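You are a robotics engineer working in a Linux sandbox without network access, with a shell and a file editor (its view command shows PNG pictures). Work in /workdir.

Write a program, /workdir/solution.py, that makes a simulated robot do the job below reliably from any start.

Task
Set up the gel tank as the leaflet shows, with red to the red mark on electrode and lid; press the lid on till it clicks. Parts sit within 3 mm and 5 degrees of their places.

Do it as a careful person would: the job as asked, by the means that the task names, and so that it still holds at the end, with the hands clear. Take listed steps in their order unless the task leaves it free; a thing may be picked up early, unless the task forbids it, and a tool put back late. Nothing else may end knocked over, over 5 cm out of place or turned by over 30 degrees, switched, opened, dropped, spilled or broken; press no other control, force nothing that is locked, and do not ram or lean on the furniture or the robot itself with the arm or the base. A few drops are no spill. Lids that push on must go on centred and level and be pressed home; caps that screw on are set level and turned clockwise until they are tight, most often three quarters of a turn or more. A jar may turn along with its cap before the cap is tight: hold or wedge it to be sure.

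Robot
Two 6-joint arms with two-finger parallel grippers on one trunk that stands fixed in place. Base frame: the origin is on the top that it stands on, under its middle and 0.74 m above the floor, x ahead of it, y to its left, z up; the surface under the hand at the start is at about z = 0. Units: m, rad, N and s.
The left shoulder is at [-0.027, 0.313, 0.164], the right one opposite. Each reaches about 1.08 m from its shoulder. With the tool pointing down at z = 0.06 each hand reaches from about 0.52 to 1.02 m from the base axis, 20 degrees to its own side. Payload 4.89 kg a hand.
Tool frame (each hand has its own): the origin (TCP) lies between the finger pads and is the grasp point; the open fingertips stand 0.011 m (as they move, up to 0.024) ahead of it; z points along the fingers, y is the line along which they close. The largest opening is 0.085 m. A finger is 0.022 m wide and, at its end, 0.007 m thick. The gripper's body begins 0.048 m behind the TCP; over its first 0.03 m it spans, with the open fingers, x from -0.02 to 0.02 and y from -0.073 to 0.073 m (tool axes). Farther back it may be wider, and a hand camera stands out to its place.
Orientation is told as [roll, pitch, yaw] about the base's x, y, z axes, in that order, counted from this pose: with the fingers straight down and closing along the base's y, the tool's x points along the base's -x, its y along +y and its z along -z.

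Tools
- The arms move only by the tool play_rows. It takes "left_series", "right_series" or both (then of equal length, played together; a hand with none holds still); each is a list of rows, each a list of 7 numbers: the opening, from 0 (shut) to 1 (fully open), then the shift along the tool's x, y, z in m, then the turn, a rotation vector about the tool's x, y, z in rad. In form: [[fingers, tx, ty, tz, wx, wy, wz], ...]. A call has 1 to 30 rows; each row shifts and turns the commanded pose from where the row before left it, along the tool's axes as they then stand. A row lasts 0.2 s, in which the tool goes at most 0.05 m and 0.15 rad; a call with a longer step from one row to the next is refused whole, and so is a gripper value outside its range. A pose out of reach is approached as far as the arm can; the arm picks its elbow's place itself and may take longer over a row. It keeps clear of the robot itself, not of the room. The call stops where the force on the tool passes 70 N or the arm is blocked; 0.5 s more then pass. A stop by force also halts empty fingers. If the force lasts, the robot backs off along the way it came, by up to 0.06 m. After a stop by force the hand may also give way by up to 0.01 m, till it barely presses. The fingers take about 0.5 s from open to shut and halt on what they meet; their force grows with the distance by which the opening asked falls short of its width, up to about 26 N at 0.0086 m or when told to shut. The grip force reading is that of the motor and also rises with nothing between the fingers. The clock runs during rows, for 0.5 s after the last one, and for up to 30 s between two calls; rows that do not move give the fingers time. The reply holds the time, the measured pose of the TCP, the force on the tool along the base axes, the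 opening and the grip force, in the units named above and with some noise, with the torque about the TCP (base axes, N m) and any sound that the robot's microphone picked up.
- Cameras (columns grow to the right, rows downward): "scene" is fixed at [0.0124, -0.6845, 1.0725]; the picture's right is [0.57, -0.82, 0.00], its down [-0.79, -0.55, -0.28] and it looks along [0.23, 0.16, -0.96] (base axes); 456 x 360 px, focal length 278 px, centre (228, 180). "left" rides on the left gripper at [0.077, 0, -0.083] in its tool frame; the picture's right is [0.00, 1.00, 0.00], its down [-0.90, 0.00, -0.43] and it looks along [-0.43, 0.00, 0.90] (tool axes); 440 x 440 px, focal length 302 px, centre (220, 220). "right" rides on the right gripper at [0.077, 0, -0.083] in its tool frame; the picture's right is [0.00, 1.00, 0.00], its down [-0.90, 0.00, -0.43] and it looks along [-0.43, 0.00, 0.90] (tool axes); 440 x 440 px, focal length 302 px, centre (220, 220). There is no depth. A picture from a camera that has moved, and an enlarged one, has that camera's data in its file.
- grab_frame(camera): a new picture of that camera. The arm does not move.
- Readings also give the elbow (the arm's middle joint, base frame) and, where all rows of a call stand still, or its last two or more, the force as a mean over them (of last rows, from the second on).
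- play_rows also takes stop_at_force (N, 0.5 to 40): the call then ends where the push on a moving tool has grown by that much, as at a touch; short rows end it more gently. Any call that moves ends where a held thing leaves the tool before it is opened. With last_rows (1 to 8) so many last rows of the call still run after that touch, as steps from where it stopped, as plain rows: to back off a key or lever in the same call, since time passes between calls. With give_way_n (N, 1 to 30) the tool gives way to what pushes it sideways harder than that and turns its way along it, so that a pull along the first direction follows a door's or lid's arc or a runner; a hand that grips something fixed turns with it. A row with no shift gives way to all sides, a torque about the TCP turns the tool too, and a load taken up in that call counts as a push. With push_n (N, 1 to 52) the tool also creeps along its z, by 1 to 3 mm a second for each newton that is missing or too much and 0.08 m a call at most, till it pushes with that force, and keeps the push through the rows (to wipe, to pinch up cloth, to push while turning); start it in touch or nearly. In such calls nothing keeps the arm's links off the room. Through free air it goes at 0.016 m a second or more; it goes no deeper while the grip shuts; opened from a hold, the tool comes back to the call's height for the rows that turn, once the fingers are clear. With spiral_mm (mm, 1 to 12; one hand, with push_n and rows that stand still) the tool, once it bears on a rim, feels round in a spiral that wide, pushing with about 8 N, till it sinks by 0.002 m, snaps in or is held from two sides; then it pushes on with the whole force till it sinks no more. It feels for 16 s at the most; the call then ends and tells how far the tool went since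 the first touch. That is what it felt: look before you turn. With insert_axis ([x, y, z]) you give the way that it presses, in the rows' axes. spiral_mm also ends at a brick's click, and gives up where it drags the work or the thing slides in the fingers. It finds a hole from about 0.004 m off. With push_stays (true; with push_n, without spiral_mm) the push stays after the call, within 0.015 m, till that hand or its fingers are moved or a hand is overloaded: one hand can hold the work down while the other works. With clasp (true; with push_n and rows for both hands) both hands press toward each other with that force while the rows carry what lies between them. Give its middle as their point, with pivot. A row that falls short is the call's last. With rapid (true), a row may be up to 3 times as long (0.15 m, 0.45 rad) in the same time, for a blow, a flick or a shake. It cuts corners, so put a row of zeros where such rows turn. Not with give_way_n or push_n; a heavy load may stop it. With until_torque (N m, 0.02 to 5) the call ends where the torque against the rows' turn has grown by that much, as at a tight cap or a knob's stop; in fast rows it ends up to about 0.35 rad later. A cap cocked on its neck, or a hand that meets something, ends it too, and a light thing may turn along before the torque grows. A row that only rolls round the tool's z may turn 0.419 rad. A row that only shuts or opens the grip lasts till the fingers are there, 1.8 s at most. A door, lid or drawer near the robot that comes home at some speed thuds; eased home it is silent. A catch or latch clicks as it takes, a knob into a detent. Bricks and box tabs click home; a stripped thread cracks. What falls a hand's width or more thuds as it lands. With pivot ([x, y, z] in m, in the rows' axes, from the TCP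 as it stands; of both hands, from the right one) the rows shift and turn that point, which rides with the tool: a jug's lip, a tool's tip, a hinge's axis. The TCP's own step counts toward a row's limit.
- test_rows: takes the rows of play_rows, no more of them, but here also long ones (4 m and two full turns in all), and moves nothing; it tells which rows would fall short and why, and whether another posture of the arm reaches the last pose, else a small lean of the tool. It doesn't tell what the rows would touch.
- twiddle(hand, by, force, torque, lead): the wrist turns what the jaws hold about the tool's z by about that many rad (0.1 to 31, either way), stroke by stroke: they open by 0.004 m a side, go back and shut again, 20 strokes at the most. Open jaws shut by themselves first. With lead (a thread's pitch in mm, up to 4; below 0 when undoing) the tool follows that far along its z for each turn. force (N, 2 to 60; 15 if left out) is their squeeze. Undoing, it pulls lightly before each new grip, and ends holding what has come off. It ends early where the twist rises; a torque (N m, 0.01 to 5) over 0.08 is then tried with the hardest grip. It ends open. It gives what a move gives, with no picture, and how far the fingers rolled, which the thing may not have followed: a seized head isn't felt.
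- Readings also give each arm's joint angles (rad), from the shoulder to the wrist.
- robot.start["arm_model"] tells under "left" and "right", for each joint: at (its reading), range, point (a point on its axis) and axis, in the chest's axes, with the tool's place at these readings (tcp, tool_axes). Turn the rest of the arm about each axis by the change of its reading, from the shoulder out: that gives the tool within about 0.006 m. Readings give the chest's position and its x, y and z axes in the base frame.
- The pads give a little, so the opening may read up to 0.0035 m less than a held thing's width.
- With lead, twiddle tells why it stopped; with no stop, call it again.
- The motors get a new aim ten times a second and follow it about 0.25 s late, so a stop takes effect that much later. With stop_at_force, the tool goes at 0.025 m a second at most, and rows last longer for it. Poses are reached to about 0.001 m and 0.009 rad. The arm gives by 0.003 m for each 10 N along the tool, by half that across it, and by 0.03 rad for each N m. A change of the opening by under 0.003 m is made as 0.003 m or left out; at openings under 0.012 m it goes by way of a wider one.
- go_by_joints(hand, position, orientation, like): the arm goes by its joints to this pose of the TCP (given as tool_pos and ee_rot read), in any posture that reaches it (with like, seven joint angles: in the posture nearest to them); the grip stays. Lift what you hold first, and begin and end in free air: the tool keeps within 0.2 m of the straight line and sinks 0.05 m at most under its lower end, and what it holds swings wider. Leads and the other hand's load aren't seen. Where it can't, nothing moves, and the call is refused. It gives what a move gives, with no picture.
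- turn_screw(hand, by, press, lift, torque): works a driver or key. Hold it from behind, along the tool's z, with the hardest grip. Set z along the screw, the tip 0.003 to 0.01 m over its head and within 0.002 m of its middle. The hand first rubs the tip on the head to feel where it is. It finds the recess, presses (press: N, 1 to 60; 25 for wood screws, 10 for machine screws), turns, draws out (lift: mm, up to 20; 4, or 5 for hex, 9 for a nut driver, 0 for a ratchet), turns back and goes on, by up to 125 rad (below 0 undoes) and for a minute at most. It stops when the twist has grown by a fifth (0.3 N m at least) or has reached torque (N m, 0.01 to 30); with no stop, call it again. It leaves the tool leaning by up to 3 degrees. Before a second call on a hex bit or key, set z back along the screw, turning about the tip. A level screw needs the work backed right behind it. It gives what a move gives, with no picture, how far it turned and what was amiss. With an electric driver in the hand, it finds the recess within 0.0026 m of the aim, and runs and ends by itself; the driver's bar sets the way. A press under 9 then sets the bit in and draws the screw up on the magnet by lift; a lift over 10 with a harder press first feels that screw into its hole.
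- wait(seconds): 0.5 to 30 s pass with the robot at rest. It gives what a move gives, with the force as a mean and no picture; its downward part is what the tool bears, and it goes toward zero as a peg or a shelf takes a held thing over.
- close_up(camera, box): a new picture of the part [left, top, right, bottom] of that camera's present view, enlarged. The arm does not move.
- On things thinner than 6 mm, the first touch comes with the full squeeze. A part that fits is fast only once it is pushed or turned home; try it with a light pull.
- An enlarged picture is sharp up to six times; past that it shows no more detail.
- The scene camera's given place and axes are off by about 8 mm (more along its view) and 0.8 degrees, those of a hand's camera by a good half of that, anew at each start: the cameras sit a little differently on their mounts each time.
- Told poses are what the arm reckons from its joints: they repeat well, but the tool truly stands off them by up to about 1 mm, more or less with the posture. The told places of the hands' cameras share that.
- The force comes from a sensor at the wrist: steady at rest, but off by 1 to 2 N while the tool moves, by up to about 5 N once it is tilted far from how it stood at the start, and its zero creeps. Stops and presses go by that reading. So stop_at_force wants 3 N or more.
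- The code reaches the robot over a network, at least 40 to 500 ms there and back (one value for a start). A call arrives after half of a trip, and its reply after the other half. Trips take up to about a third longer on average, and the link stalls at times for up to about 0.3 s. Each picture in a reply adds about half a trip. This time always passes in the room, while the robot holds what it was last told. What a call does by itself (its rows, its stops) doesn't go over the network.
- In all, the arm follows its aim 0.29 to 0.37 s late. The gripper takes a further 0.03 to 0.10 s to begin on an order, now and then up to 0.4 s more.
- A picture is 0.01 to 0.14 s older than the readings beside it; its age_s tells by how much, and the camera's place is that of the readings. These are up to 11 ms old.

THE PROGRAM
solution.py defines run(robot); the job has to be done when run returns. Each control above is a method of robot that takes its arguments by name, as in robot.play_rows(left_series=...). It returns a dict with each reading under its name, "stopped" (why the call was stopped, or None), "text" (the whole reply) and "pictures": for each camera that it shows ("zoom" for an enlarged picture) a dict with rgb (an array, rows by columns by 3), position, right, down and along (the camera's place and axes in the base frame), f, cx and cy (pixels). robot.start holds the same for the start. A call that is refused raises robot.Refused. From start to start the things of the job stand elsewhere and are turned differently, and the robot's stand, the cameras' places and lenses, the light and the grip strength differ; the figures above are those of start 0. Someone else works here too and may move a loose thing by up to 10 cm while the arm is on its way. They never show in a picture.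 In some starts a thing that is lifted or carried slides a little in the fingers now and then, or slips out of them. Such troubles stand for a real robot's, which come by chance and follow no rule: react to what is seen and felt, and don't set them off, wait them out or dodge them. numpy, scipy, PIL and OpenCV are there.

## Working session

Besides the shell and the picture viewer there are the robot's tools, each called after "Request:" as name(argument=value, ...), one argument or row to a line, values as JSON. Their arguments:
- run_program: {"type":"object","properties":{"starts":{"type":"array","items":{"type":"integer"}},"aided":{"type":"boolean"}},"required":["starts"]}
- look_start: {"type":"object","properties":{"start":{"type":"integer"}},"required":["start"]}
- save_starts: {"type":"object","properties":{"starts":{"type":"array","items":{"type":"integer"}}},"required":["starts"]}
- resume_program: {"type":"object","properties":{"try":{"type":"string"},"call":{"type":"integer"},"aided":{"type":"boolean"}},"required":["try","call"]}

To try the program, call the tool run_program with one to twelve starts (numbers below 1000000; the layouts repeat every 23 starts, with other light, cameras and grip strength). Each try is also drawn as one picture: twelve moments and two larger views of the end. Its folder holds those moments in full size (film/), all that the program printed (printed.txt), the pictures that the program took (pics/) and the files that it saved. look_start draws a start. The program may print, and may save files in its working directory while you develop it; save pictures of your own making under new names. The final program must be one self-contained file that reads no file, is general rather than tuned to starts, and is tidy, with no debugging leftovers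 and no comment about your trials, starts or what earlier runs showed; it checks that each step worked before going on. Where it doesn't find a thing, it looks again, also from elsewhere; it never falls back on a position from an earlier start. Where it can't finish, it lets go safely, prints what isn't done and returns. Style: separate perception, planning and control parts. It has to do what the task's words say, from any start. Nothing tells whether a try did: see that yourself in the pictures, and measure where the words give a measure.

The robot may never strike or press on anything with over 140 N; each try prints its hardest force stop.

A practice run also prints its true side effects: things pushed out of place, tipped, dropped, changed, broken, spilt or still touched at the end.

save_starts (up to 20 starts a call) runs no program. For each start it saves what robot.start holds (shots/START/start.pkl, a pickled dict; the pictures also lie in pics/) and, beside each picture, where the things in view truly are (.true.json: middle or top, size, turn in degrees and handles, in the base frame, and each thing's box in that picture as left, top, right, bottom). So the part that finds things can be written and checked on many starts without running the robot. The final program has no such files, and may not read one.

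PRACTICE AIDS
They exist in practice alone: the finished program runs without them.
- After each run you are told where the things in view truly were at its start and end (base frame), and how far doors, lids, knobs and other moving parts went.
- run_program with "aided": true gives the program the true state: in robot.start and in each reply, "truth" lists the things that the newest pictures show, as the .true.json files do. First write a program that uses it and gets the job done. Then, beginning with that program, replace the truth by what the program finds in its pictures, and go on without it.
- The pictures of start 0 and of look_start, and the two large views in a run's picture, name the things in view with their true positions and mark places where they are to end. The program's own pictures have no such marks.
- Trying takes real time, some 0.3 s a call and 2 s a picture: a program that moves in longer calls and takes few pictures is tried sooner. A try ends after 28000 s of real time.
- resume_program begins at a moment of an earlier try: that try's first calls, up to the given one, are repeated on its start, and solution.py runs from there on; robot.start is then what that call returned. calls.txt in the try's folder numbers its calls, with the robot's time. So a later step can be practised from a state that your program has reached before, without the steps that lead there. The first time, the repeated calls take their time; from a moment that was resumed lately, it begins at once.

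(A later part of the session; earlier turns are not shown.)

Request:
run_program(
  starts=[1000,1001,1002,1003,1004,1005,1006,1007,1008,1009,1010,1011],
  aided=false,
)

```text
start 1000: the program ran to its end; ended at 408 s after 218 calls; force stops 0; side effects: none; picture: runs/023_start1000/film.png
truly, at the start (base frame, m): gel tank middle [0.109, -0.658, 0.024], turned 178.0 degrees; gel carrier middle [0.35, -0.592, 0.018], turned 84.0 degrees; black electrode plate middle [0.29, -0.227, 0.038], turned -90.0 degrees; red electrode plate middle [0.29, -0.269, 0.038], turned -90.0 degrees; casting gate middle [0.29, -0.311, 0.025], turned -90.0 degrees; casting gate middle [0.29, -0.353, 0.025], turned -90.0 degrees; green well comb middle [0.18, -0.892, 0.028], turned -90.0 degrees; yellow well comb middle [0.18, -0.808, 0.028], turned -90.0 degrees; purple well comb middle [0.18, -0.85, 0.028], turned -90.0 degrees; safety lid middle [0.301, -0.849, 0.032], turned -92.0 degrees; gel tank leaflet middle [0.498, -0.565, 0.133], turned -90.0 degrees; crusted electrode middle [0.37, 0.15, 0.023], turned -90.0 degrees; scrap dish middle [0.24, 0.05, 0.013], turned -90.0 degrees
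truly, at the end (base frame, m): gel tank middle [0.109, -0.658, 0.024], turned 178.0 degrees; gel carrier middle [0.109, -0.657, 0.044], turned -2.0 degrees; black electrode plate middle [0.206, -0.662, 0.048], turned 178.0 degrees; red electrode plate middle [0.011, -0.653, 0.048], turned 178.0 degrees; casting gate middle [0.052, -0.656, 0.047], turned 178.0 degrees; casting gate middle [0.166, -0.66, 0.047], turned 178.0 degrees; green well comb middle [0.138, -0.658, 0.054], turned 178.0 degrees; yellow well comb middle [0.109, -0.657, 0.054], turned 178.0 degrees; purple well comb middle [0.081, -0.656, 0.054], turned 178.0 degrees; safety lid middle [0.109, -0.658, 0.072], turned 178.0 degrees; clamp nut middle [0.22, 0.262, 0.12], turned -90.0 degrees; gel tank leaflet middle [0.498, -0.565, 0.133], turned -90.0 degrees; clamp bar middle [0.22, 0.35, 0.105], turned -90.0 degrees; electrode cover middle [0.22, 0.35, 0.1], turned -90.0 degrees
The gel tank is set up and its lid has clicked.

start 1001: the program ran to its end; ended at 456 s after 245 calls; force stops 0; side effects: none; picture: runs/023_start1001/film.png
truly, at the start (base frame, m): gel tank middle [0.454, 0.195, 0.024], turned 142.0 degrees; gel carrier middle [0.322, 0.063, 0.018], turned -56.0 degrees; black electrode plate middle [0.168, 0.083, 0.038], turned 45.0 degrees; red electrode plate middle [0.197, 0.112, 0.038], turned 45.0 degrees; casting gate middle [0.227, 0.142, 0.025], turned 45.0 degrees; casting gate middle [0.257, 0.172, 0.025], turned 45.0 degrees; green well comb middle [0.716, 0.475, 0.028], turned 45.0 degrees; yellow well comb middle [0.656, 0.416, 0.028], turned 45.0 degrees; purple well comb middle [0.686, 0.445, 0.028], turned 45.0 degrees; safety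 lid middle [0.814, 0.516, 0.032], turned -49.0 degrees; gel tank leaflet middle [0.356, 0.554, 0.133], turned 29.0 degrees
truly, at the end (base frame, m): gel tank middle [0.454, 0.195, 0.024], turned 142.0 degrees; gel carrier middle [0.454, 0.194, 0.044], turned -38.0 degrees; black electrode plate middle [0.531, 0.135, 0.048], turned 142.0 degrees; red electrode plate middle [0.376, 0.255, 0.048], turned 143.0 degrees; casting gate middle [0.409, 0.229, 0.047], turned 142.0 degrees; casting gate middle [0.499, 0.16, 0.047], turned 142.0 degrees; green well comb middle [0.476, 0.176, 0.054], turned -38.0 degrees; yellow well comb middle [0.453, 0.194, 0.054], turned -38.0 degrees; purple well comb middle [0.431, 0.212, 0.054], turned -38.0 degrees; safety lid middle [0.454, 0.195, 0.072], turned 142.0 degrees; gel tank leaflet middle [0.356, 0.554, 0.133], turned 29.0 degrees
The gel tank is set up and its lid has clicked.

start 1002: the program ran to its end; ended at 496 s after 238 calls; force stops 0; side effects: none; picture: runs/023_start1002/film.png
truly, at the start (base frame, m): gel tank middle [0.252, -0.55, 0.024], turned 100.0 degrees; black electrode plate middle [0.34, -0.177, 0.038], turned -90.0 degrees; red electrode plate middle [0.34, -0.219, 0.038], turned -90.0 degrees; casting gate middle [0.34, -0.261, 0.025], turned -90.0 degrees; casting gate middle [0.34, -0.303, 0.025], turned -90.0 degrees; green well comb middle [0.23, -0.842, 0.028], turned -90.0 degrees; yellow well comb middle [0.23, -0.758, 0.028], turned -90.0 degrees; purple well comb middle [0.23, -0.8, 0.028], turned -90.0 degrees; safety lid middle [0.375, -0.795, 0.032], turned 90.0 degrees; scrap dish middle [0.29, 0.1, 0.013], turned -90.0 degrees; crusted electrode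 middle [0.42, 0.2, 0.023], turned -90.0 degrees; clamp nut middle [0.27, 0.312, 0.12], turned -90.0 degrees
truly, at the end (base frame, m): gel tank middle [0.251, -0.55, 0.024], turned 99.0 degrees; gel carrier middle [0.251, -0.55, 0.044], turned 99.0 degrees; black electrode plate middle [0.267, -0.647, 0.048], turned 100.0 degrees; red electrode plate middle [0.235, -0.453, 0.048], turned -81.0 degrees; casting gate middle [0.26, -0.606, 0.047], turned -81.0 degrees; casting gate middle [0.242, -0.493, 0.047], turned -80.0 degrees; green well comb middle [0.255, -0.578, 0.054], turned -81.0 degrees; yellow well comb middle [0.25, -0.55, 0.054], turned -81.0 degrees; purple well comb middle [0.246, -0.523, 0.054], turned -81.0 degrees; safety lid middle [0.251, -0.55, 0.072], turned 99.0 degrees; gel tank leaflet middle [0.582, -0.598, 0.133], turned -95.0 degrees
Looking again: the way to the carrier is not free.
The gel tank is set up and its lid has clicked.

start 1003: the program ran to its end; ended at 471 s after 234 calls; force stops 0; side effects: none; picture: runs/023_start1003/film.png
truly, at the start (base frame, m): gel tank middle [0.498, 0.288, 0.024], turned 66.0 degrees; gel carrier middle [0.478, -0.006, 0.018], turned 71.0 degrees; black electrode plate middle [0.168, 0.083, 0.038], turned 45.0 degrees; red electrode plate middle [0.197, 0.112, 0.038], turned 45.0 degrees; casting gate middle [0.227, 0.142, 0.025], turned 45.0 degrees; casting gate middle [0.257, 0.172, 0.025], turned 45.0 degrees; green well comb middle [0.716, 0.475, 0.028], turned 45.0 degrees; yellow well comb middle [0.656, 0.416, 0.028], turned 45.0 degrees; purple well comb middle [0.686, 0.445, 0.028], turned 45.0 degrees; safety lid middle [0.629, 0.582, 0.032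], turned 48.0 degrees; gel tank leaflet middle [0.35, 0.578, 0.133], turned 41.0 degrees
truly, at the end (base frame, m): gel tank middle [0.498, 0.288, 0.024], turned 66.0 degrees; gel carrier middle [0.498, 0.287, 0.044], turned 66.0 degrees; black electrode plate middle [0.458, 0.198, 0.048], turned 66.0 degrees; red electrode plate middle [0.537, 0.377, 0.048], turned 66.0 degrees; casting gate middle [0.521, 0.34, 0.047], turned 66.0 degrees; casting gate middle [0.475, 0.236, 0.047], turned 66.0 degrees; green well comb middle [0.486, 0.261, 0.054], turned 66.0 degrees; yellow well comb middle [0.498, 0.287, 0.054], turned 66.0 degrees; purple well comb middle [0.509, 0.313, 0.054], turned 66.0 degrees; safety lid middle [0.498, 0.288, 0.072], turned 66.0 degrees; gel tank leaflet middle [0.35, 0.578, 0.133], turned 41.0 degrees
Looking again: the purple comb slipped out of the fingers.
The gel tank is set up and its lid has clicked.

start 1004: the program ran to its end; ended at 378 s after 222 calls; force stops 0; side effects: none; picture: runs/023_start1004/film.png
truly, at the start (base frame, m): gel tank middle [0.299, -0.539, 0.024], turned -125.0 degrees; gel carrier middle [0.183, -0.259, 0.018], turned -76.0 degrees; black electrode plate middle [0.34, -0.177, 0.038], turned -90.0 degrees; red electrode plate middle [0.34, -0.219, 0.038], turned -90.0 degrees; casting gate middle [0.34, -0.261, 0.025], turned -90.0 degrees; casting gate middle [0.34, -0.303, 0.025], turned -90.0 degrees; green well comb middle [0.23, -0.842, 0.028], turned -90.0 degrees; yellow well comb middle [0.23, -0.758, 0.028], turned -90.0 degrees; purple well comb middle [0.23, -0.8, 0.028], turned -90.0 degrees; safety lid middle [0.492, -0.87, 0.032], turned -114.0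 degrees; gel tank leaflet middle [0.539, -0.506, 0.133], turned -86.0 degrees; crusted electrode middle [0.42, 0.2, 0.023], turned -90.0 degrees; scrap dish middle [0.29, 0.1, 0.013], turned -90.0 degrees
truly, at the end (base frame, m): gel tank middle [0.298, -0.538, 0.024], turned -125.0 degrees; gel carrier middle [0.298, -0.539, 0.044], turned -125.0 degrees; black electrode plate middle [0.354, -0.458, 0.048], turned -125.0 degrees; red electrode plate middle [0.241, -0.618, 0.048], turned -124.0 degrees; casting gate middle [0.33, -0.491, 0.047], turned -125.0 degrees; casting gate middle [0.265, -0.585, 0.047], turned -125.0 degrees; green well comb middle [0.314, -0.516, 0.054], turned -124.0 degrees; yellow well comb middle [0.298, -0.539, 0.054], turned -125.0 degrees; purple well comb middle [0.282, -0.561, 0.054], turned -124.0 degrees; safety lid middle [0.298, -0.538, 0.072], turned -125.0 degrees; gel tank leaflet middle [0.539, -0.506, 0.133], turned -86.0 degrees
The gel tank is set up and its lid has clicked.

start 1005: the program ran to its end; ended at 367 s after 215 calls; force stops 0; side effects: none; picture: runs/023_start1005/film.png
truly, at the start (base frame, m): gel tank middle [0.522, 0.19, 0.024], turned 72.0 degrees; gel carrier middle [0.399, 0.325, 0.018], turned -78.0 degrees; black electrode plate middle [0.238, 0.153, 0.038], turned 45.0 degrees; red electrode plate middle [0.268, 0.183, 0.038], turned 45.0 degrees; casting gate middle [0.298, 0.213, 0.025], turned 45.0 degrees; casting gate middle [0.327, 0.243, 0.025], turned 45.0 degrees; green well comb middle [0.786, 0.546, 0.028], turned 45.0 degrees; yellow well comb middle [0.727, 0.486, 0.028], turned 45.0 degrees; purple well comb middle [0.757, 0.516, 0.028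], turned 45.0 degrees; safety lid middle [0.551, 0.549, 0.032], turned 43.0 degrees; gel tank leaflet middle [0.312, 0.589, 0.133], turned 37.0 degrees
truly, at the end (base frame, m): gel tank middle [0.522, 0.19, 0.024], turned 72.0 degrees; gel carrier middle [0.522, 0.19, 0.044], turned -108.0 degrees; black electrode plate middle [0.493, 0.097, 0.048], turned 72.0 degrees; red electrode plate middle [0.551, 0.284, 0.048], turned 72.0 degrees; casting gate middle [0.505, 0.136, 0.047], turned 71.0 degrees; casting gate middle [0.539, 0.245, 0.047], turned 72.0 degrees; green well comb middle [0.513, 0.163, 0.054], turned 72.0 degrees; yellow well comb middle [0.521, 0.191, 0.054], turned 72.0 degrees; purple well comb middle [0.53, 0.217, 0.054], turned 72.0 degrees; safety lid middle [0.522, 0.19, 0.072], turned 72.0 degrees
The gel tank is set up and its lid has clicked.

start 1006: the program ran to its end; ended at 414 s after 233 calls; force stops 0; side effects: none; picture: runs/023_start1006/film.png
truly, at the start (base frame, m): gel tank middle [0.616, 0.329, 0.024], turned -165.0 degrees; gel carrier middle [0.448, 0.108, 0.018], turned 67.0 degrees; black electrode plate middle [0.238, 0.153, 0.038], turned 45.0 degrees; red electrode plate middle [0.268, 0.183, 0.038], turned 45.0 degrees; casting gate middle [0.298, 0.213, 0.025], turned 45.0 degrees; casting gate middle [0.327, 0.243, 0.025], turned 45.0 degrees; green well comb middle [0.786, 0.546, 0.028], turned 45.0 degrees; yellow well comb middle [0.727, 0.486, 0.028], turned 45.0 degrees; purple well comb middle [0.757, 0.516, 0.028], turned 45.0 degrees; safety lid middle [0.675, 0.616, 0.032], turned 45.0 degrees; gel tank leaflet middle [0.376, 0.595, 0.133], turned 55.0 degrees
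truly, at the end (base frame, m): gel tank middle [0.617, 0.329, 0.024], turned -166.0 degrees; gel carrier middle [0.617, 0.329, 0.044], turned -166.0 degrees; black electrode plate middle [0.711, 0.354, 0.048], turned 15.0 degrees; red electrode plate middle [0.522, 0.305, 0.048], turned 14.0 degrees; casting gate middle [0.672, 0.343, 0.047], turned 14.0 degrees; casting gate middle [0.562, 0.316, 0.047], turned 14.0 degrees; green well comb middle [0.645, 0.336, 0.054], turned 14.0 degrees; yellow well comb middle [0.617, 0.329, 0.054], turned 14.0 degrees; purple well comb middle [0.59, 0.322, 0.054], turned 14.0 degrees; safety lid middle [0.617, 0.329, 0.072], turned -166.0 degrees; gel tank leaflet middle [0.376, 0.595, 0.133], turned 55.0 degrees
The gel tank is set up and its lid has clicked.

start 1007: the program ran to its end; ended at 481 s after 266 calls; force stops 0; side effects: none; picture: runs/023_start1007/film.png
truly, at the start (base frame, m): gel tank middle [0.819, 0.374, 0.024], turned 3.0 degrees; gel carrier middle [0.457, 0.219, 0.018], turned -142.0 degrees; black electrode plate middle [0.38, 0.295, 0.038], turned 45.0 degrees; red electrode plate middle [0.409, 0.325, 0.038], turned 45.0 degrees; casting gate middle [0.439, 0.354, 0.025], turned 45.0 degrees; casting gate middle [0.469, 0.384, 0.025], turned 45.0 degrees; green well comb middle [0.928, 0.687, 0.028], turned 45.0 degrees; yellow well comb middle [0.868, 0.628, 0.028], turned 45.0 degrees; purple well comb middle [0.898, 0.658, 0.028], turned 45.0 degrees; safety lid middle [0.778, 0.74, 0.032], turned -142.0 degrees; gel tank leaflet middle [0.455, 0.692, 0.133], turned 39.0 degrees
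truly, at the end (base frame, m): gel tank middle [0.819, 0.373, 0.024], turned 4.0 degrees; gel carrier middle [0.82, 0.374, 0.044], turned -176.0 degrees; black electrode plate middle [0.722, 0.367, 0.048], turned 4.0 degrees; red electrode plate middle [0.917, 0.379, 0.048], turned 4.0 degrees; casting gate middle [0.876, 0.377, 0.047], turned 4.0 degrees; casting gate middle [0.763, 0.37, 0.047], turned 3.0 degrees; green well comb middle [0.792, 0.372, 0.054], turned -176.0 degrees; yellow well comb middle [0.82, 0.373, 0.054], turned 4.0 degrees; purple well comb middle [0.848, 0.375, 0.054], turned 4.0 degrees; safety lid middle [0.819, 0.373, 0.072], turned 3.0 degrees
Looking again: the green comb slipped out of the fingers.
The gel tank is set up and its lid has clicked.

start 1008: the program ran to its end; ended at 117 s after 42 calls; force stops 0; side effects: none; picture: runs/023_start1008/film.png
truly, at the start (base frame, m): gel tank middle [0.591, 0.222, 0.024], turned 150.0 degrees; gel carrier middle [0.435, 0.112, 0.018], turned 146.0 degrees; black electrode plate middle [0.238, 0.153, 0.038], turned 45.0 degrees; red electrode plate middle [0.268, 0.183, 0.038], turned 45.0 degrees; casting gate middle [0.298, 0.213, 0.025], turned 45.0 degrees; casting gate middle [0.327, 0.242, 0.025], turned 45.0 degrees; green well comb middle [0.786, 0.546, 0.028], turned 45.0 degrees; yellow well comb middle [0.727, 0.486, 0.028], turned 45.0 degrees; purple well comb middle [0.757, 0.516, 0.028], turned 45.0 degrees; safety lid middle [0.643, 0.607, 0.032], turned -124.0 degrees; gel tank leaflet middle [0.359, 0.592, 0.133], turned 45.0 degrees
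truly, at the end (base frame, m): gel tank middle [0.591, 0.222, 0.024], turned 150.0 degrees; gel carrier middle [0.435, 0.112, 0.018], turned 146.0 degrees; black electrode plate middle [0.238, 0.153, 0.038], turned 45.0 degrees; red electrode plate middle [0.268, 0.183, 0.038], turned 45.0 degrees; casting gate middle [0.298, 0.213, 0.025], turned 45.0 degrees; casting gate middle [0.327, 0.242, 0.025], turned 45.0 degrees; green well comb middle [0.786, 0.546, 0.028], turned 45.0 degrees; yellow well comb middle [0.727, 0.486, 0.028], turned 45.0 degrees; purple well comb middle [0.757, 0.516, 0.028], turned 45.0 degrees; safety lid middle [0.643, 0.607, 0.032], turned -124.0 degrees
Stopped: the leaflet was not found.
Not done: red electrode, black electrode, carrier, first gate, second gate, purple comb, yellow comb, green comb, lid.

start 1009: the program ran to its end; ended at 412 s after 243 calls; force stops 0; side effects: none; picture: runs/023_start1009/film.png
truly, at the start (base frame, m): gel tank middle [0.701, 0.26, 0.024], turned 40.0 degrees; gel carrier middle [0.494, 0.238, 0.018], turned 87.0 degrees; black electrode plate middle [0.38, 0.295, 0.038], turned 45.0 degrees; red electrode plate middle [0.409, 0.324, 0.038], turned 45.0 degrees; casting gate middle [0.439, 0.354, 0.025], turned 45.0 degrees; casting gate middle [0.469, 0.384, 0.025], turned 45.0 degrees; green well comb middle [0.928, 0.687, 0.028], turned 45.0 degrees; yellow well comb middle [0.868, 0.628, 0.028], turned 45.0 degrees; purple well comb middle [0.898, 0.657, 0.028], turned 45.0 degrees; safety lid middle [0.791, 0.511, 0.032], turned 170.0 degrees; gel tank leaflet middle [0.533, 0.712, 0.133], turned 63.0 degrees; scrap dish middle [0.219, 0.064, 0.013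], turned 45.0 degrees
truly, at the end (base frame, m): gel tank middle [0.702, 0.26, 0.024], turned 40.0 degrees; gel carrier middle [0.702, 0.259, 0.044], turned 40.0 degrees; black electrode plate middle [0.628, 0.196, 0.048], turned 40.0 degrees; red electrode plate middle [0.777, 0.323, 0.048], turned 40.0 degrees; casting gate middle [0.658, 0.222, 0.047], turned 40.0 degrees; casting gate middle [0.745, 0.297, 0.047], turned 40.0 degrees; green well comb middle [0.681, 0.241, 0.054], turned 40.0 degrees; yellow well comb middle [0.702, 0.259, 0.054], turned 40.0 degrees; purple well comb middle [0.724, 0.277, 0.054], turned 40.0 degrees; safety lid middle [0.702, 0.26, 0.072], turned 40.0 degrees
The gel tank is set up and its lid has clicked.

start 1010: the program ran to its end; ended at 419 s after 224 calls; force stops 0; side effects: none; picture: runs/023_start1010/film.png
truly, at the start (base frame, m): gel tank middle [0.51, 0.264, 0.024], turned 138.0 degrees; gel carrier middle [0.374, 0.114, 0.018], turned 44.0 degrees; black electrode plate middle [0.238, 0.153, 0.038], turned 45.0 degrees; red electrode plate middle [0.268, 0.183, 0.038], turned 45.0 degrees; casting gate middle [0.298, 0.213, 0.025], turned 45.0 degrees; casting gate middle [0.327, 0.242, 0.025], turned 45.0 degrees; green well comb middle [0.786, 0.546, 0.028], turned 45.0 degrees; yellow well comb middle [0.727, 0.486, 0.028], turned 45.0 degrees; purple well comb middle [0.757, 0.516, 0.028], turned 45.0 degrees; safety lid middle [0.594, 0.541, 0.032], turned 55.0 degrees; gel tank leaflet middle [0.353, 0.579, 0.133], turned 46.0 degrees
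truly, at the end (base frame, m): gel tank middle [0.51, 0.264, 0.024], turned 137.0 degrees; gel carrier middle [0.51, 0.264, 0.044], turned 137.0 degrees; black electrode plate middle [0.583, 0.198, 0.048], turned 137.0 degrees; red electrode plate middle [0.438, 0.33, 0.048], turned 137.0 degrees; casting gate middle [0.469, 0.302, 0.047], turned -43.0 degrees; casting gate middle [0.553, 0.226, 0.047], turned -43.0 degrees; green well comb middle [0.531, 0.244, 0.054], turned -43.0 degrees; yellow well comb middle [0.51, 0.264, 0.054], turned -43.0 degrees; purple well comb middle [0.49, 0.283, 0.054], turned -43.0 degrees; safety lid middle [0.51, 0.264, 0.072], turned 137.0 degrees; gel tank leaflet middle [0.353, 0.579, 0.133], turned 46.0 degrees
The gel tank is set up and its lid has clicked.

start 1011: the program ran to its end; ended at 373 s after 215 calls; force stops 0; side effects: none; picture: runs/023_start1011/film.png
truly, at the start (base frame, m): gel tank middle [0.553, 0.327, 0.024], turned 88.0 degrees; gel carrier middle [0.406, 0.13, 0.018], turned 47.0 degrees; black electrode plate middle [0.238, 0.153, 0.038], turned 45.0 degrees; red electrode plate middle [0.268, 0.183, 0.038], turned 45.0 degrees; casting gate middle [0.298, 0.213, 0.025], turned 45.0 degrees; casting gate middle [0.327, 0.242, 0.025], turned 45.0 degrees; green well comb middle [0.786, 0.546, 0.028], turned 45.0 degrees; yellow well comb middle [0.727, 0.486, 0.028], turned 45.0 degrees; purple well comb middle [0.757, 0.516, 0.028], turned 45.0 degrees; safety lid middle [0.721, 0.684, 0.032], turned -129.0 degrees; gel tank leaflet middle [0.388, 0.534, 0.133], turned 46.0 degrees
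truly, at the end (base frame, m): gel tank middle [0.552, 0.327, 0.024], turned 89.0 degrees; gel carrier middle [0.553, 0.327, 0.044], turned 89.0 degrees; black electrode plate middle [0.55, 0.229, 0.048], turned 88.0 degrees; red electrode plate middle [0.554, 0.425, 0.048], turned 88.0 degrees; casting gate middle [0.553, 0.383, 0.047], turned 89.0 degrees; casting gate middle [0.55, 0.27, 0.047], turned 88.0 degrees; green well comb middle [0.552, 0.299, 0.054], turned 88.0 degrees; yellow well comb middle [0.552, 0.326, 0.054], turned 88.0 degrees; purple well comb middle [0.553, 0.354, 0.054], turned 89.0 degrees; safety lid middle [0.552, 0.327, 0.072], turned 89.0 degrees; gel tank leaflet middle [0.388, 0.534, 0.133], turned 46.0 degrees
The gel tank is set up and its lid has clicked.
```

```bash
cd /workdir && ls && ls runs | tail -15 && cat runs/023_start1008/printed.txt && ls runs/023_start1008 runs/023_start1008/pics && cat runs/023_start1008/calls.txt | head -60
```

```text
dev
old
pics
runs
shots
solution.py
src
start0
022_start163
022_start166
022_start172
023_start1000
023_start1001
023_start1002
023_start1003
023_start1004
023_start1005
023_start1006
023_start1007
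023_start1008
023_start1009
023_start1010
023_start1011
Stopped: the leaflet was not found.
Not done: red electrode, black electrode, carrier, first gate, second gate, purple comb, yellow comb, green comb, lid.
runs/023_start1008:
calls.txt
film
film.png
pics
printed.txt
solution.py

runs/023_start1008/pics:
000_left.json
000_left.png
000_right.json
000_right.png
000_scene.json
000_scene.png
006_left.json
006_left.png
009_left.json
009_left.png
011_left.json
011_left.png
014_left.json
014_left.png
017_left.json
017_left.png
019_left.json
019_left.png
024_left.json
024_left.png
027_left.json
027_left.png
029_left.json
029_left.png
032_left.json
032_left.png
034_left.json
034_left.png
039_left.json
039_left.png
043_left.json
043_left.png
049_left.json
049_left.png
052_left.json
052_left.png
055_left.json
055_left.png
057_left.json
057_left.png
1 1.5 s play_rows
2 3.0 s play_rows
3 6.3 s play_rows
4 10.8 s play_rows
5 11.1 s grab_frame
6 14.1 s play_rows
7 14.4 s grab_frame
8 19.0 s play_rows
9 19.4 s grab_frame
10 23.6 s play_rows
11 24.0 s grab_frame
12 28.6 s play_rows
13 28.9 s grab_frame
14 33.4 s play_rows
15 33.7 s grab_frame
16 41.4 s play_rows
17 43.2 s play_rows
18 43.6 s grab_frame
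19 48.8 s play_rows
20 49.2 s grab_frame
21 51.8 s play_rows
22 52.2 s grab_frame
23 57.0 s play_rows
24 57.4 s grab_frame
25 61.4 s play_rows
26 61.8 s grab_frame
27 69.7 s play_rows
28 75.3 s play_rows
29 75.7 s grab_frame
30 83.7 s play_rows
31 86.1 s play_rows
32 86.4 s grab_frame
33 91.4 s play_rows
34 92.7 s play_rows
35 97.2 s play_rows
36 97.5 s grab_frame
37 104.1 s play_rows
38 104.4 s grab_frame
39 111.4 s play_rows
40 111.7 s grab_frame
41 116.3 s play_rows
42 116.7 s grab_frame
```

```bash
cd /workdir && wc -l src/* && cat src/35_scene*
```

```text
    13 src/00_head.py
    77 src/10_geometry.py
   287 src/20_parts.py
   370 src/30_perception.py
   246 src/35_scene.py
   174 src/40_arm.py
   464 src/45_planner.py
   100 src/50_hand.py
   443 src/60_job.py
  2174 total


@cache
def paint_spots(shape, channel):
    """Spots on a thing's faces of one colour, each with its normal times its weighted area."""
    rows = []
    for (middle, half), colour, weight in shape.paints:
        for axis, side in itertools.product(range(3), SIDES if colour == channel else ()):
            ticks = [np.linspace(-1, 1, 2 * int(np.ceil(h / 0.0035)) + 1)[1::2] for h in half]
            ticks[axis] = [side]
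            spots = middle + half * np.array(list(itertools.product(*ticks)))
            area = 4 * weight * half.prod() / half[axis] / len(spots)
            rows.append(np.c_[spots, np.tile(side * area * np.eye(3)[axis], (len(spots), 1))])
    return np.vstack(rows)


class Colours:
    """Where pictures show a thing's colours, leaving out what other things account for."""

    def __init__(self, thing, pictures, others, channels=None):
        self.shape, self.views = SHAPES[thing], []
        for picture in pictures:
            depths = picture.depths(others)
            for channel in channels or dict.fromkeys(colour for _, colour, _ in self.shape.paints):
                hulls = [carry(pose, corners(box + [[0], [1.5 * MM]])) for other, pose in others.items()
                         for box, colour, _ in SHAPES[other].paints if colour == channel]
                hulls += [carry(pose, SHAPES[other].hull) for other, pose in others.items() if other == "leaflet"]
                image = np.where(picture.cover(hulls), np.nan, picture.channel(channel))
                self.views.append((picture, depths, channel, image))

    def cover(self, poses):
        """For each pose, the painted area that shows its colour, and all of it that is in view."""
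        found = due = 0.0
        for picture, depths, channel, image in self.views:
            spots = paint_spots(self.shape, channel)
            points = poses[:, None, :3, 3] + spots[:, :3] @ poses[:, :3, :3].transpose(0, 2, 1)
            areas = (spots[:, 3:] @ poses[:, :3, :3].transpose(0, 2, 1) * unit(picture.camera[:3, 3] - points)).sum(-1)
            pixels, depth = picture.project(points)
            values = sample(image, pixels)
            areas = np.where(np.isfinite(values) & (depth < sample(depths, pixels)), areas.clip(0), 0)
            found, due = found + (areas * np.nan_to_num(values)).sum(axis=1), due + areas.sum(axis=1)
        return found, due

    def score(self, poses):
        found, due = self.cover(poses)
        lowest = (poses[:, 2, 3:] + poses[:, 2, :3] @ self.shape.hull.T).min(axis=1)
        return found - 0.5 * due + 0.1 * np.minimum(lowest + MM, 0)

    def clumps(self, middle, radius, count):
        """The points near the middle at which most pictures show a patch of the colours."""
        ticks = np.arange(-radius, radius, 0.006)
        grid = np.stack(np.meshgrid(middle[0] + ticks, middle[1] + ticks, np.arange(0.004, 0.1, 0.008)), axis=-1)
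        grid, heat = grid.reshape(len(ticks), -1, 3), 0.0
        for picture, _, _, image in self.views:
            size, image = picture.focal / picture.project(middle)[1], np.nan_to_num(image)
            patches = cv2.GaussianBlur(image, (0, 0), 0.010 * size) - cv2.GaussianBlur(image, (0, 0), 0.035 * size)
            heat = heat + np.sqrt(np.nan_to_num(sample(patches, picture.project(grid)[0])).clip(0))
        grid, heat, found = grid.reshape(-1, 3), heat.ravel(), []
        while len(found) < count and heat.max() > 0.3:
            found.append(grid[heat.argmax()])
            heat[np.linalg.norm((grid - found[-1])[:, :2], axis=1) < 0.035] = 0
        return found

    def poses_at(self, point, count, random):
        """Poses about a point that cover the colours best, found by trial and betterment."""
        middle = frame(self.shape.bounds[0])

        def scattered(poses, shift, turns):
            moves = np.tile(np.eye(4), (len(poses), 1, 1))
            moves[:, :3, :3] = Rotation.from_rotvec(turns).as_matrix()
            moves[:, :3, 3] = random.normal(0, shift, (len(poses), 3))
            return poses @ middle @ moves @ inverse(middle)

        poses = scattered(np.tile(frame(point) @ inverse(middle), (1200, 1, 1)), 0.005,
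                          Rotation.random(1200, random).as_rotvec())
        poses = poses[np.argsort(-self.score(poses))[:16]]
        for size in np.geomspace(1, 0.08, 16):
            trials = np.repeat(poses, 24, axis=0)
            trials = scattered(trials, 0.005 * size, random.normal(0, 0.25 * size, (len(trials), 3)))
            trials = np.concatenate([poses[:, None], trials.reshape(len(poses), -1, 4, 4)], axis=1)
            scores = self.score(trials.reshape(-1, 4, 4)).reshape(len(poses), -1)
            poses = trials[np.arange(len(poses)), scores.argmax(axis=1)]
        return list(poses[np.argsort(-scores.max(axis=1))[:count]])


def floor_under(thing, pose, places):
    """Height of the face under a part's middle: the bench, or the top of another thing."""
    hull, level = carry(pose, SHAPES[thing].hull), places["tank"][2, 3]
    spot = np.r_[hull[:, :2].mean(axis=0), hull[:, 2].min() + 0.004]
    for other, place in places.items():
        if other not in (thing, "leaflet"):
            depth = first_hit(SHAPES[other].solids, carry(inverse(place), spot), -place[2:3, :3], 0.0)[0]
            level = max(level, spot[2] - depth) if depth > 0 else level
    return level


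def lying_flat(shape, pose, level):
    """The pose laid square on a level if it is nearly so, else None."""
    axis = np.abs(pose[2, :3]).argmax()
    up = pose[:3, axis] * np.sign(pose[2, axis])
    middle = frame(carry(pose, shape.bounds[0]))
    pose = middle @ twist_frame(np.r_[0, 0, 0, np.cross(up, (0, 0, 1))]) @ inverse(middle) @ pose
    height = carry(pose, shape.hull)[:, 2].min() - level
    return raised(pose, -height) if up[2] > np.cos(0.1) and abs(height) < 0.004 else None


class Scene:
    """What is known of the bench: where each thing is, and which parts sit in their seats."""

    def __init__(self):
        self.eye, self.places, self.seated = Eye(), {}, []

    def besides(self, thing, pose=None):
        """The places of all other things; what sits in the tank goes along with a pose given for it."""
        others = {other: place for other, place in self.places.items() if other != thing}
        for part in self.seated if thing == "tank" and pose is not None else ():
            others[part] = pose @ inverse(self.places[thing]) @ others[part]
        return others

    def note(self, thing, pose):
        self.places.update(self.besides(thing, pose) | {thing: pose})

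    def accept(self, thing, sighting, leeway=0.0):
        sure = sighting.support > SHAPES[thing].sure - leeway and sighting.count >= 15
        if sure:
            self.note(thing, sighting.pose)
        return sure

    def confirm(self, thing, pictures, spread):
        """Measures a thing anew about its known place; False if it does not show there."""
        return self.accept(thing, fit(thing, self.places[thing], pictures, spread, self.besides(thing)))

    def red_end_first(self, thing, pose, pictures):
        """The tank's or the lid's pose with x toward its red mark; None if that does not show."""
        poses = np.array([pose, pose @ HALF_TURN])
        others = {other: place for other, place in self.besides(thing).items() if other not in self.seated}
        found, due = Colours(thing, pictures, others, ["red"]).cover(poses)
        shares = found / (due + 3e-5)
        return poses[shares.argmax()] if shares.max() > 0.15 + 2 * shares.min() else None

    def calibrate(self, pictures):
        """Learns how the camera sits, and which way round the tank stands."""
        sighting = calibrate(self.eye, self.places["tank"], pictures, {})
        pose = self.red_end_first("tank", sighting.pose, pictures)
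        if pose is None or sighting.support < 0.65:
            return False
        self.places["tank"], self.eye.slack = pose, MM
        return True

    def upright_guesses(self, thing, pictures, middle, radius):
        """Likely places of a thing that stands upright, and the size of the cells that they lie in."""
        cell = np.clip(np.linalg.norm(SHAPES[thing].bounds[1, :2]) / 34, 0.003, 0.008)
        others = {other: pose for other, pose in self.besides(thing).items()
                  if thing != "tank" or other not in self.seated}
        return Bench(pictures, middle, radius, cell, others).search(thing, 4), cell

    def find(self, thing, pictures, middle, radius, leeway=0.0):
        """Looks for a thing that stands upright on the bench; with leeway, a fair likeness will do."""
        guesses, cell = self.upright_guesses(thing, pictures, middle, radius)
        found = [(score, fit(thing, pose, pictures, flat(1.3 * cell, 0.04), self.besides(thing, pose),
                             give=GIVE + 0.17 * self.eye.slack))
                 for score, pose in guesses if score >= SHAPES[thing].enough * (1 - leeway)]
        if not found:
            return False
        _, best = max(found, key=lambda pair: pair[0] * pair[1].support * np.sqrt(min(pair[1].count, 150)))
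        if thing in ("tank", "lid") and self.eye.slack <= MM:
            best.pose = self.red_end_first(thing, best.pose, pictures)
        return best.pose is not None and self.accept(thing, best, leeway)

    def fill_rack(self, rack, pictures):
        """Tells which part stands in which of a rack's slots; False if they don't show there."""
        slots, height, parts = RACKS[rack]
        poses = [self.places[rack] @ frame((x * MM, 0.0, height * MM)) for x in slots]
        sightings = [[fit(part, pose, pictures, flat(0.002, 0.02), self.places) for pose in poses] for part in parts]
        supports = np.array([[sighting.support for sighting in row] for row in sightings])
        pairs = list(zip(*linear_sum_assignment(supports, maximize=True)))
        if sorted(supports[pair] for pair in pairs)[1] < 0.5:
            return False
        shift = frame(np.median([(sightings[i][j].pose - poses[j])[:3, 3] for i, j in pairs], axis=0))
        self.places[rack] = shift @ self.places[rack]
        self.places.update({parts[i]: shift @ poses[j] for i, j in pairs})
        return True

    def hunt(self, thing, pictures, middle, radius):
        """Looks for a part that may lie in any attitude, anywhere about the middle."""
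        shape, others, random = SHAPES[thing], self.besides(thing), np.random.default_rng(0)
        guesses = [self.places[thing], seat_of(thing, self.places["tank"])]

        def ranked(poses):
            sightings = (fit(thing, pose, pictures, loose(0.004, 0.08), others) for pose in poses)
            return sorted(sightings, key=lambda sighting: (0.2 - sighting.support) * sighting.count ** 0.5)

        if shape.probes:
            guesses += [pose for _, pose in self.upright_guesses(thing, pictures, middle, radius)[0]]
        if shape.paints:
            colours = Colours(thing, pictures, others)
            guesses += [pose for point in colours.clumps(middle, radius, 4)
                        for pose in colours.poses_at(point, 4, random)]
        best = ranked(guesses)[:3]
        best += ranked(sighting.pose @ fall for sighting in best for fall in shape.falls)
        return self.accept(thing, max(best, key=lambda sighting: (sighting.support - 0.4) * sighting.count))

    def settle(self, thing, pictures):
        """Measures a part that may lie askew, from several sides."""
        others = self.besides(thing)
        askew = fit(thing, self.places[thing], pictures, loose(0.002, 0.04), others)
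        pose = lying_flat(SHAPES[thing], askew.pose, floor_under(thing, askew.pose, self.places))
        square = askew if pose is None else fit(thing, pose, pictures, flat(MM, 0.02), others)
        return self.accept(thing, square if square.support > askew.support - 0.07 else askew)

    def in_hand(self, thing, pinch, guess, pictures):
        """Measures a held part, which may have slid or swung between the pads."""
        closing = guess[:3, pinch.axis]
        level = unit(np.cross(closing, (0, 0, 1)))
        spreads = [(0.002, 0.0012, 0.005, 0.006, 0.02, 0.006), (0.002, 0.002, 0.002, 0.006, 0.02, 0.006),
                   (0.003, 0.0015, 0.006, 0.006, 0.03, 0.006), (0.006, 0.001, 0.009, 0.01, 0.12, 0.01)]
        return fit_near_or_far(thing, guess, pictures, spreads, self.besides(thing),
                               np.c_[level, closing, np.cross(level, closing)], 0.025 if SHAPES[thing].small else 0.07)

    def tank_below(self, thing, pose, picture):
        """Measures the tank past a part that is held over it."""
        others = self.besides("tank") | ({} if SHAPES[thing].clear else {thing: pose})
        spreads = flat(0.0008, 0.004), flat(0.003, 0.015)
        return fit_near_or_far("tank", self.places["tank"], [picture], spreads, others)

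    def due(self):
        """The loose parts of the first step that is not done."""
        left = [[thing for thing in step if thing not in self.seated] for step in STEPS]
        return next(filter(None, left), [])

    def sits(self, thing):
        """Whether the part's known place is its seat."""
        shape = SHAPES[thing]
        middle, seat = frame(shape.bounds[0]), seat_of(thing, self.places["tank"])
        misses = [apart(self.places[thing] @ middle, pose @ middle) for pose in shape.alike(seat)]
        return any(distance < 0.003 and angle < 0.06 for distance, angle in misses)

    def bare(self, pictures, middle):
        """A test for points at which the pictures show nothing but the bench."""
        bench = Bench(pictures, middle, 0.6, 0.005, {})
        empty = (np.abs(bench.map("light", 0.0)) < 0.3) & (bench.map("warm", 0.0) < 0.025)

        def test(points):
            cells = (points[:, :2] - bench.grid[0, 0]) / bench.cell
            return sample(empty.astype(np.float32), cells[None, :, ::-1]) > 0.9
        return test
```

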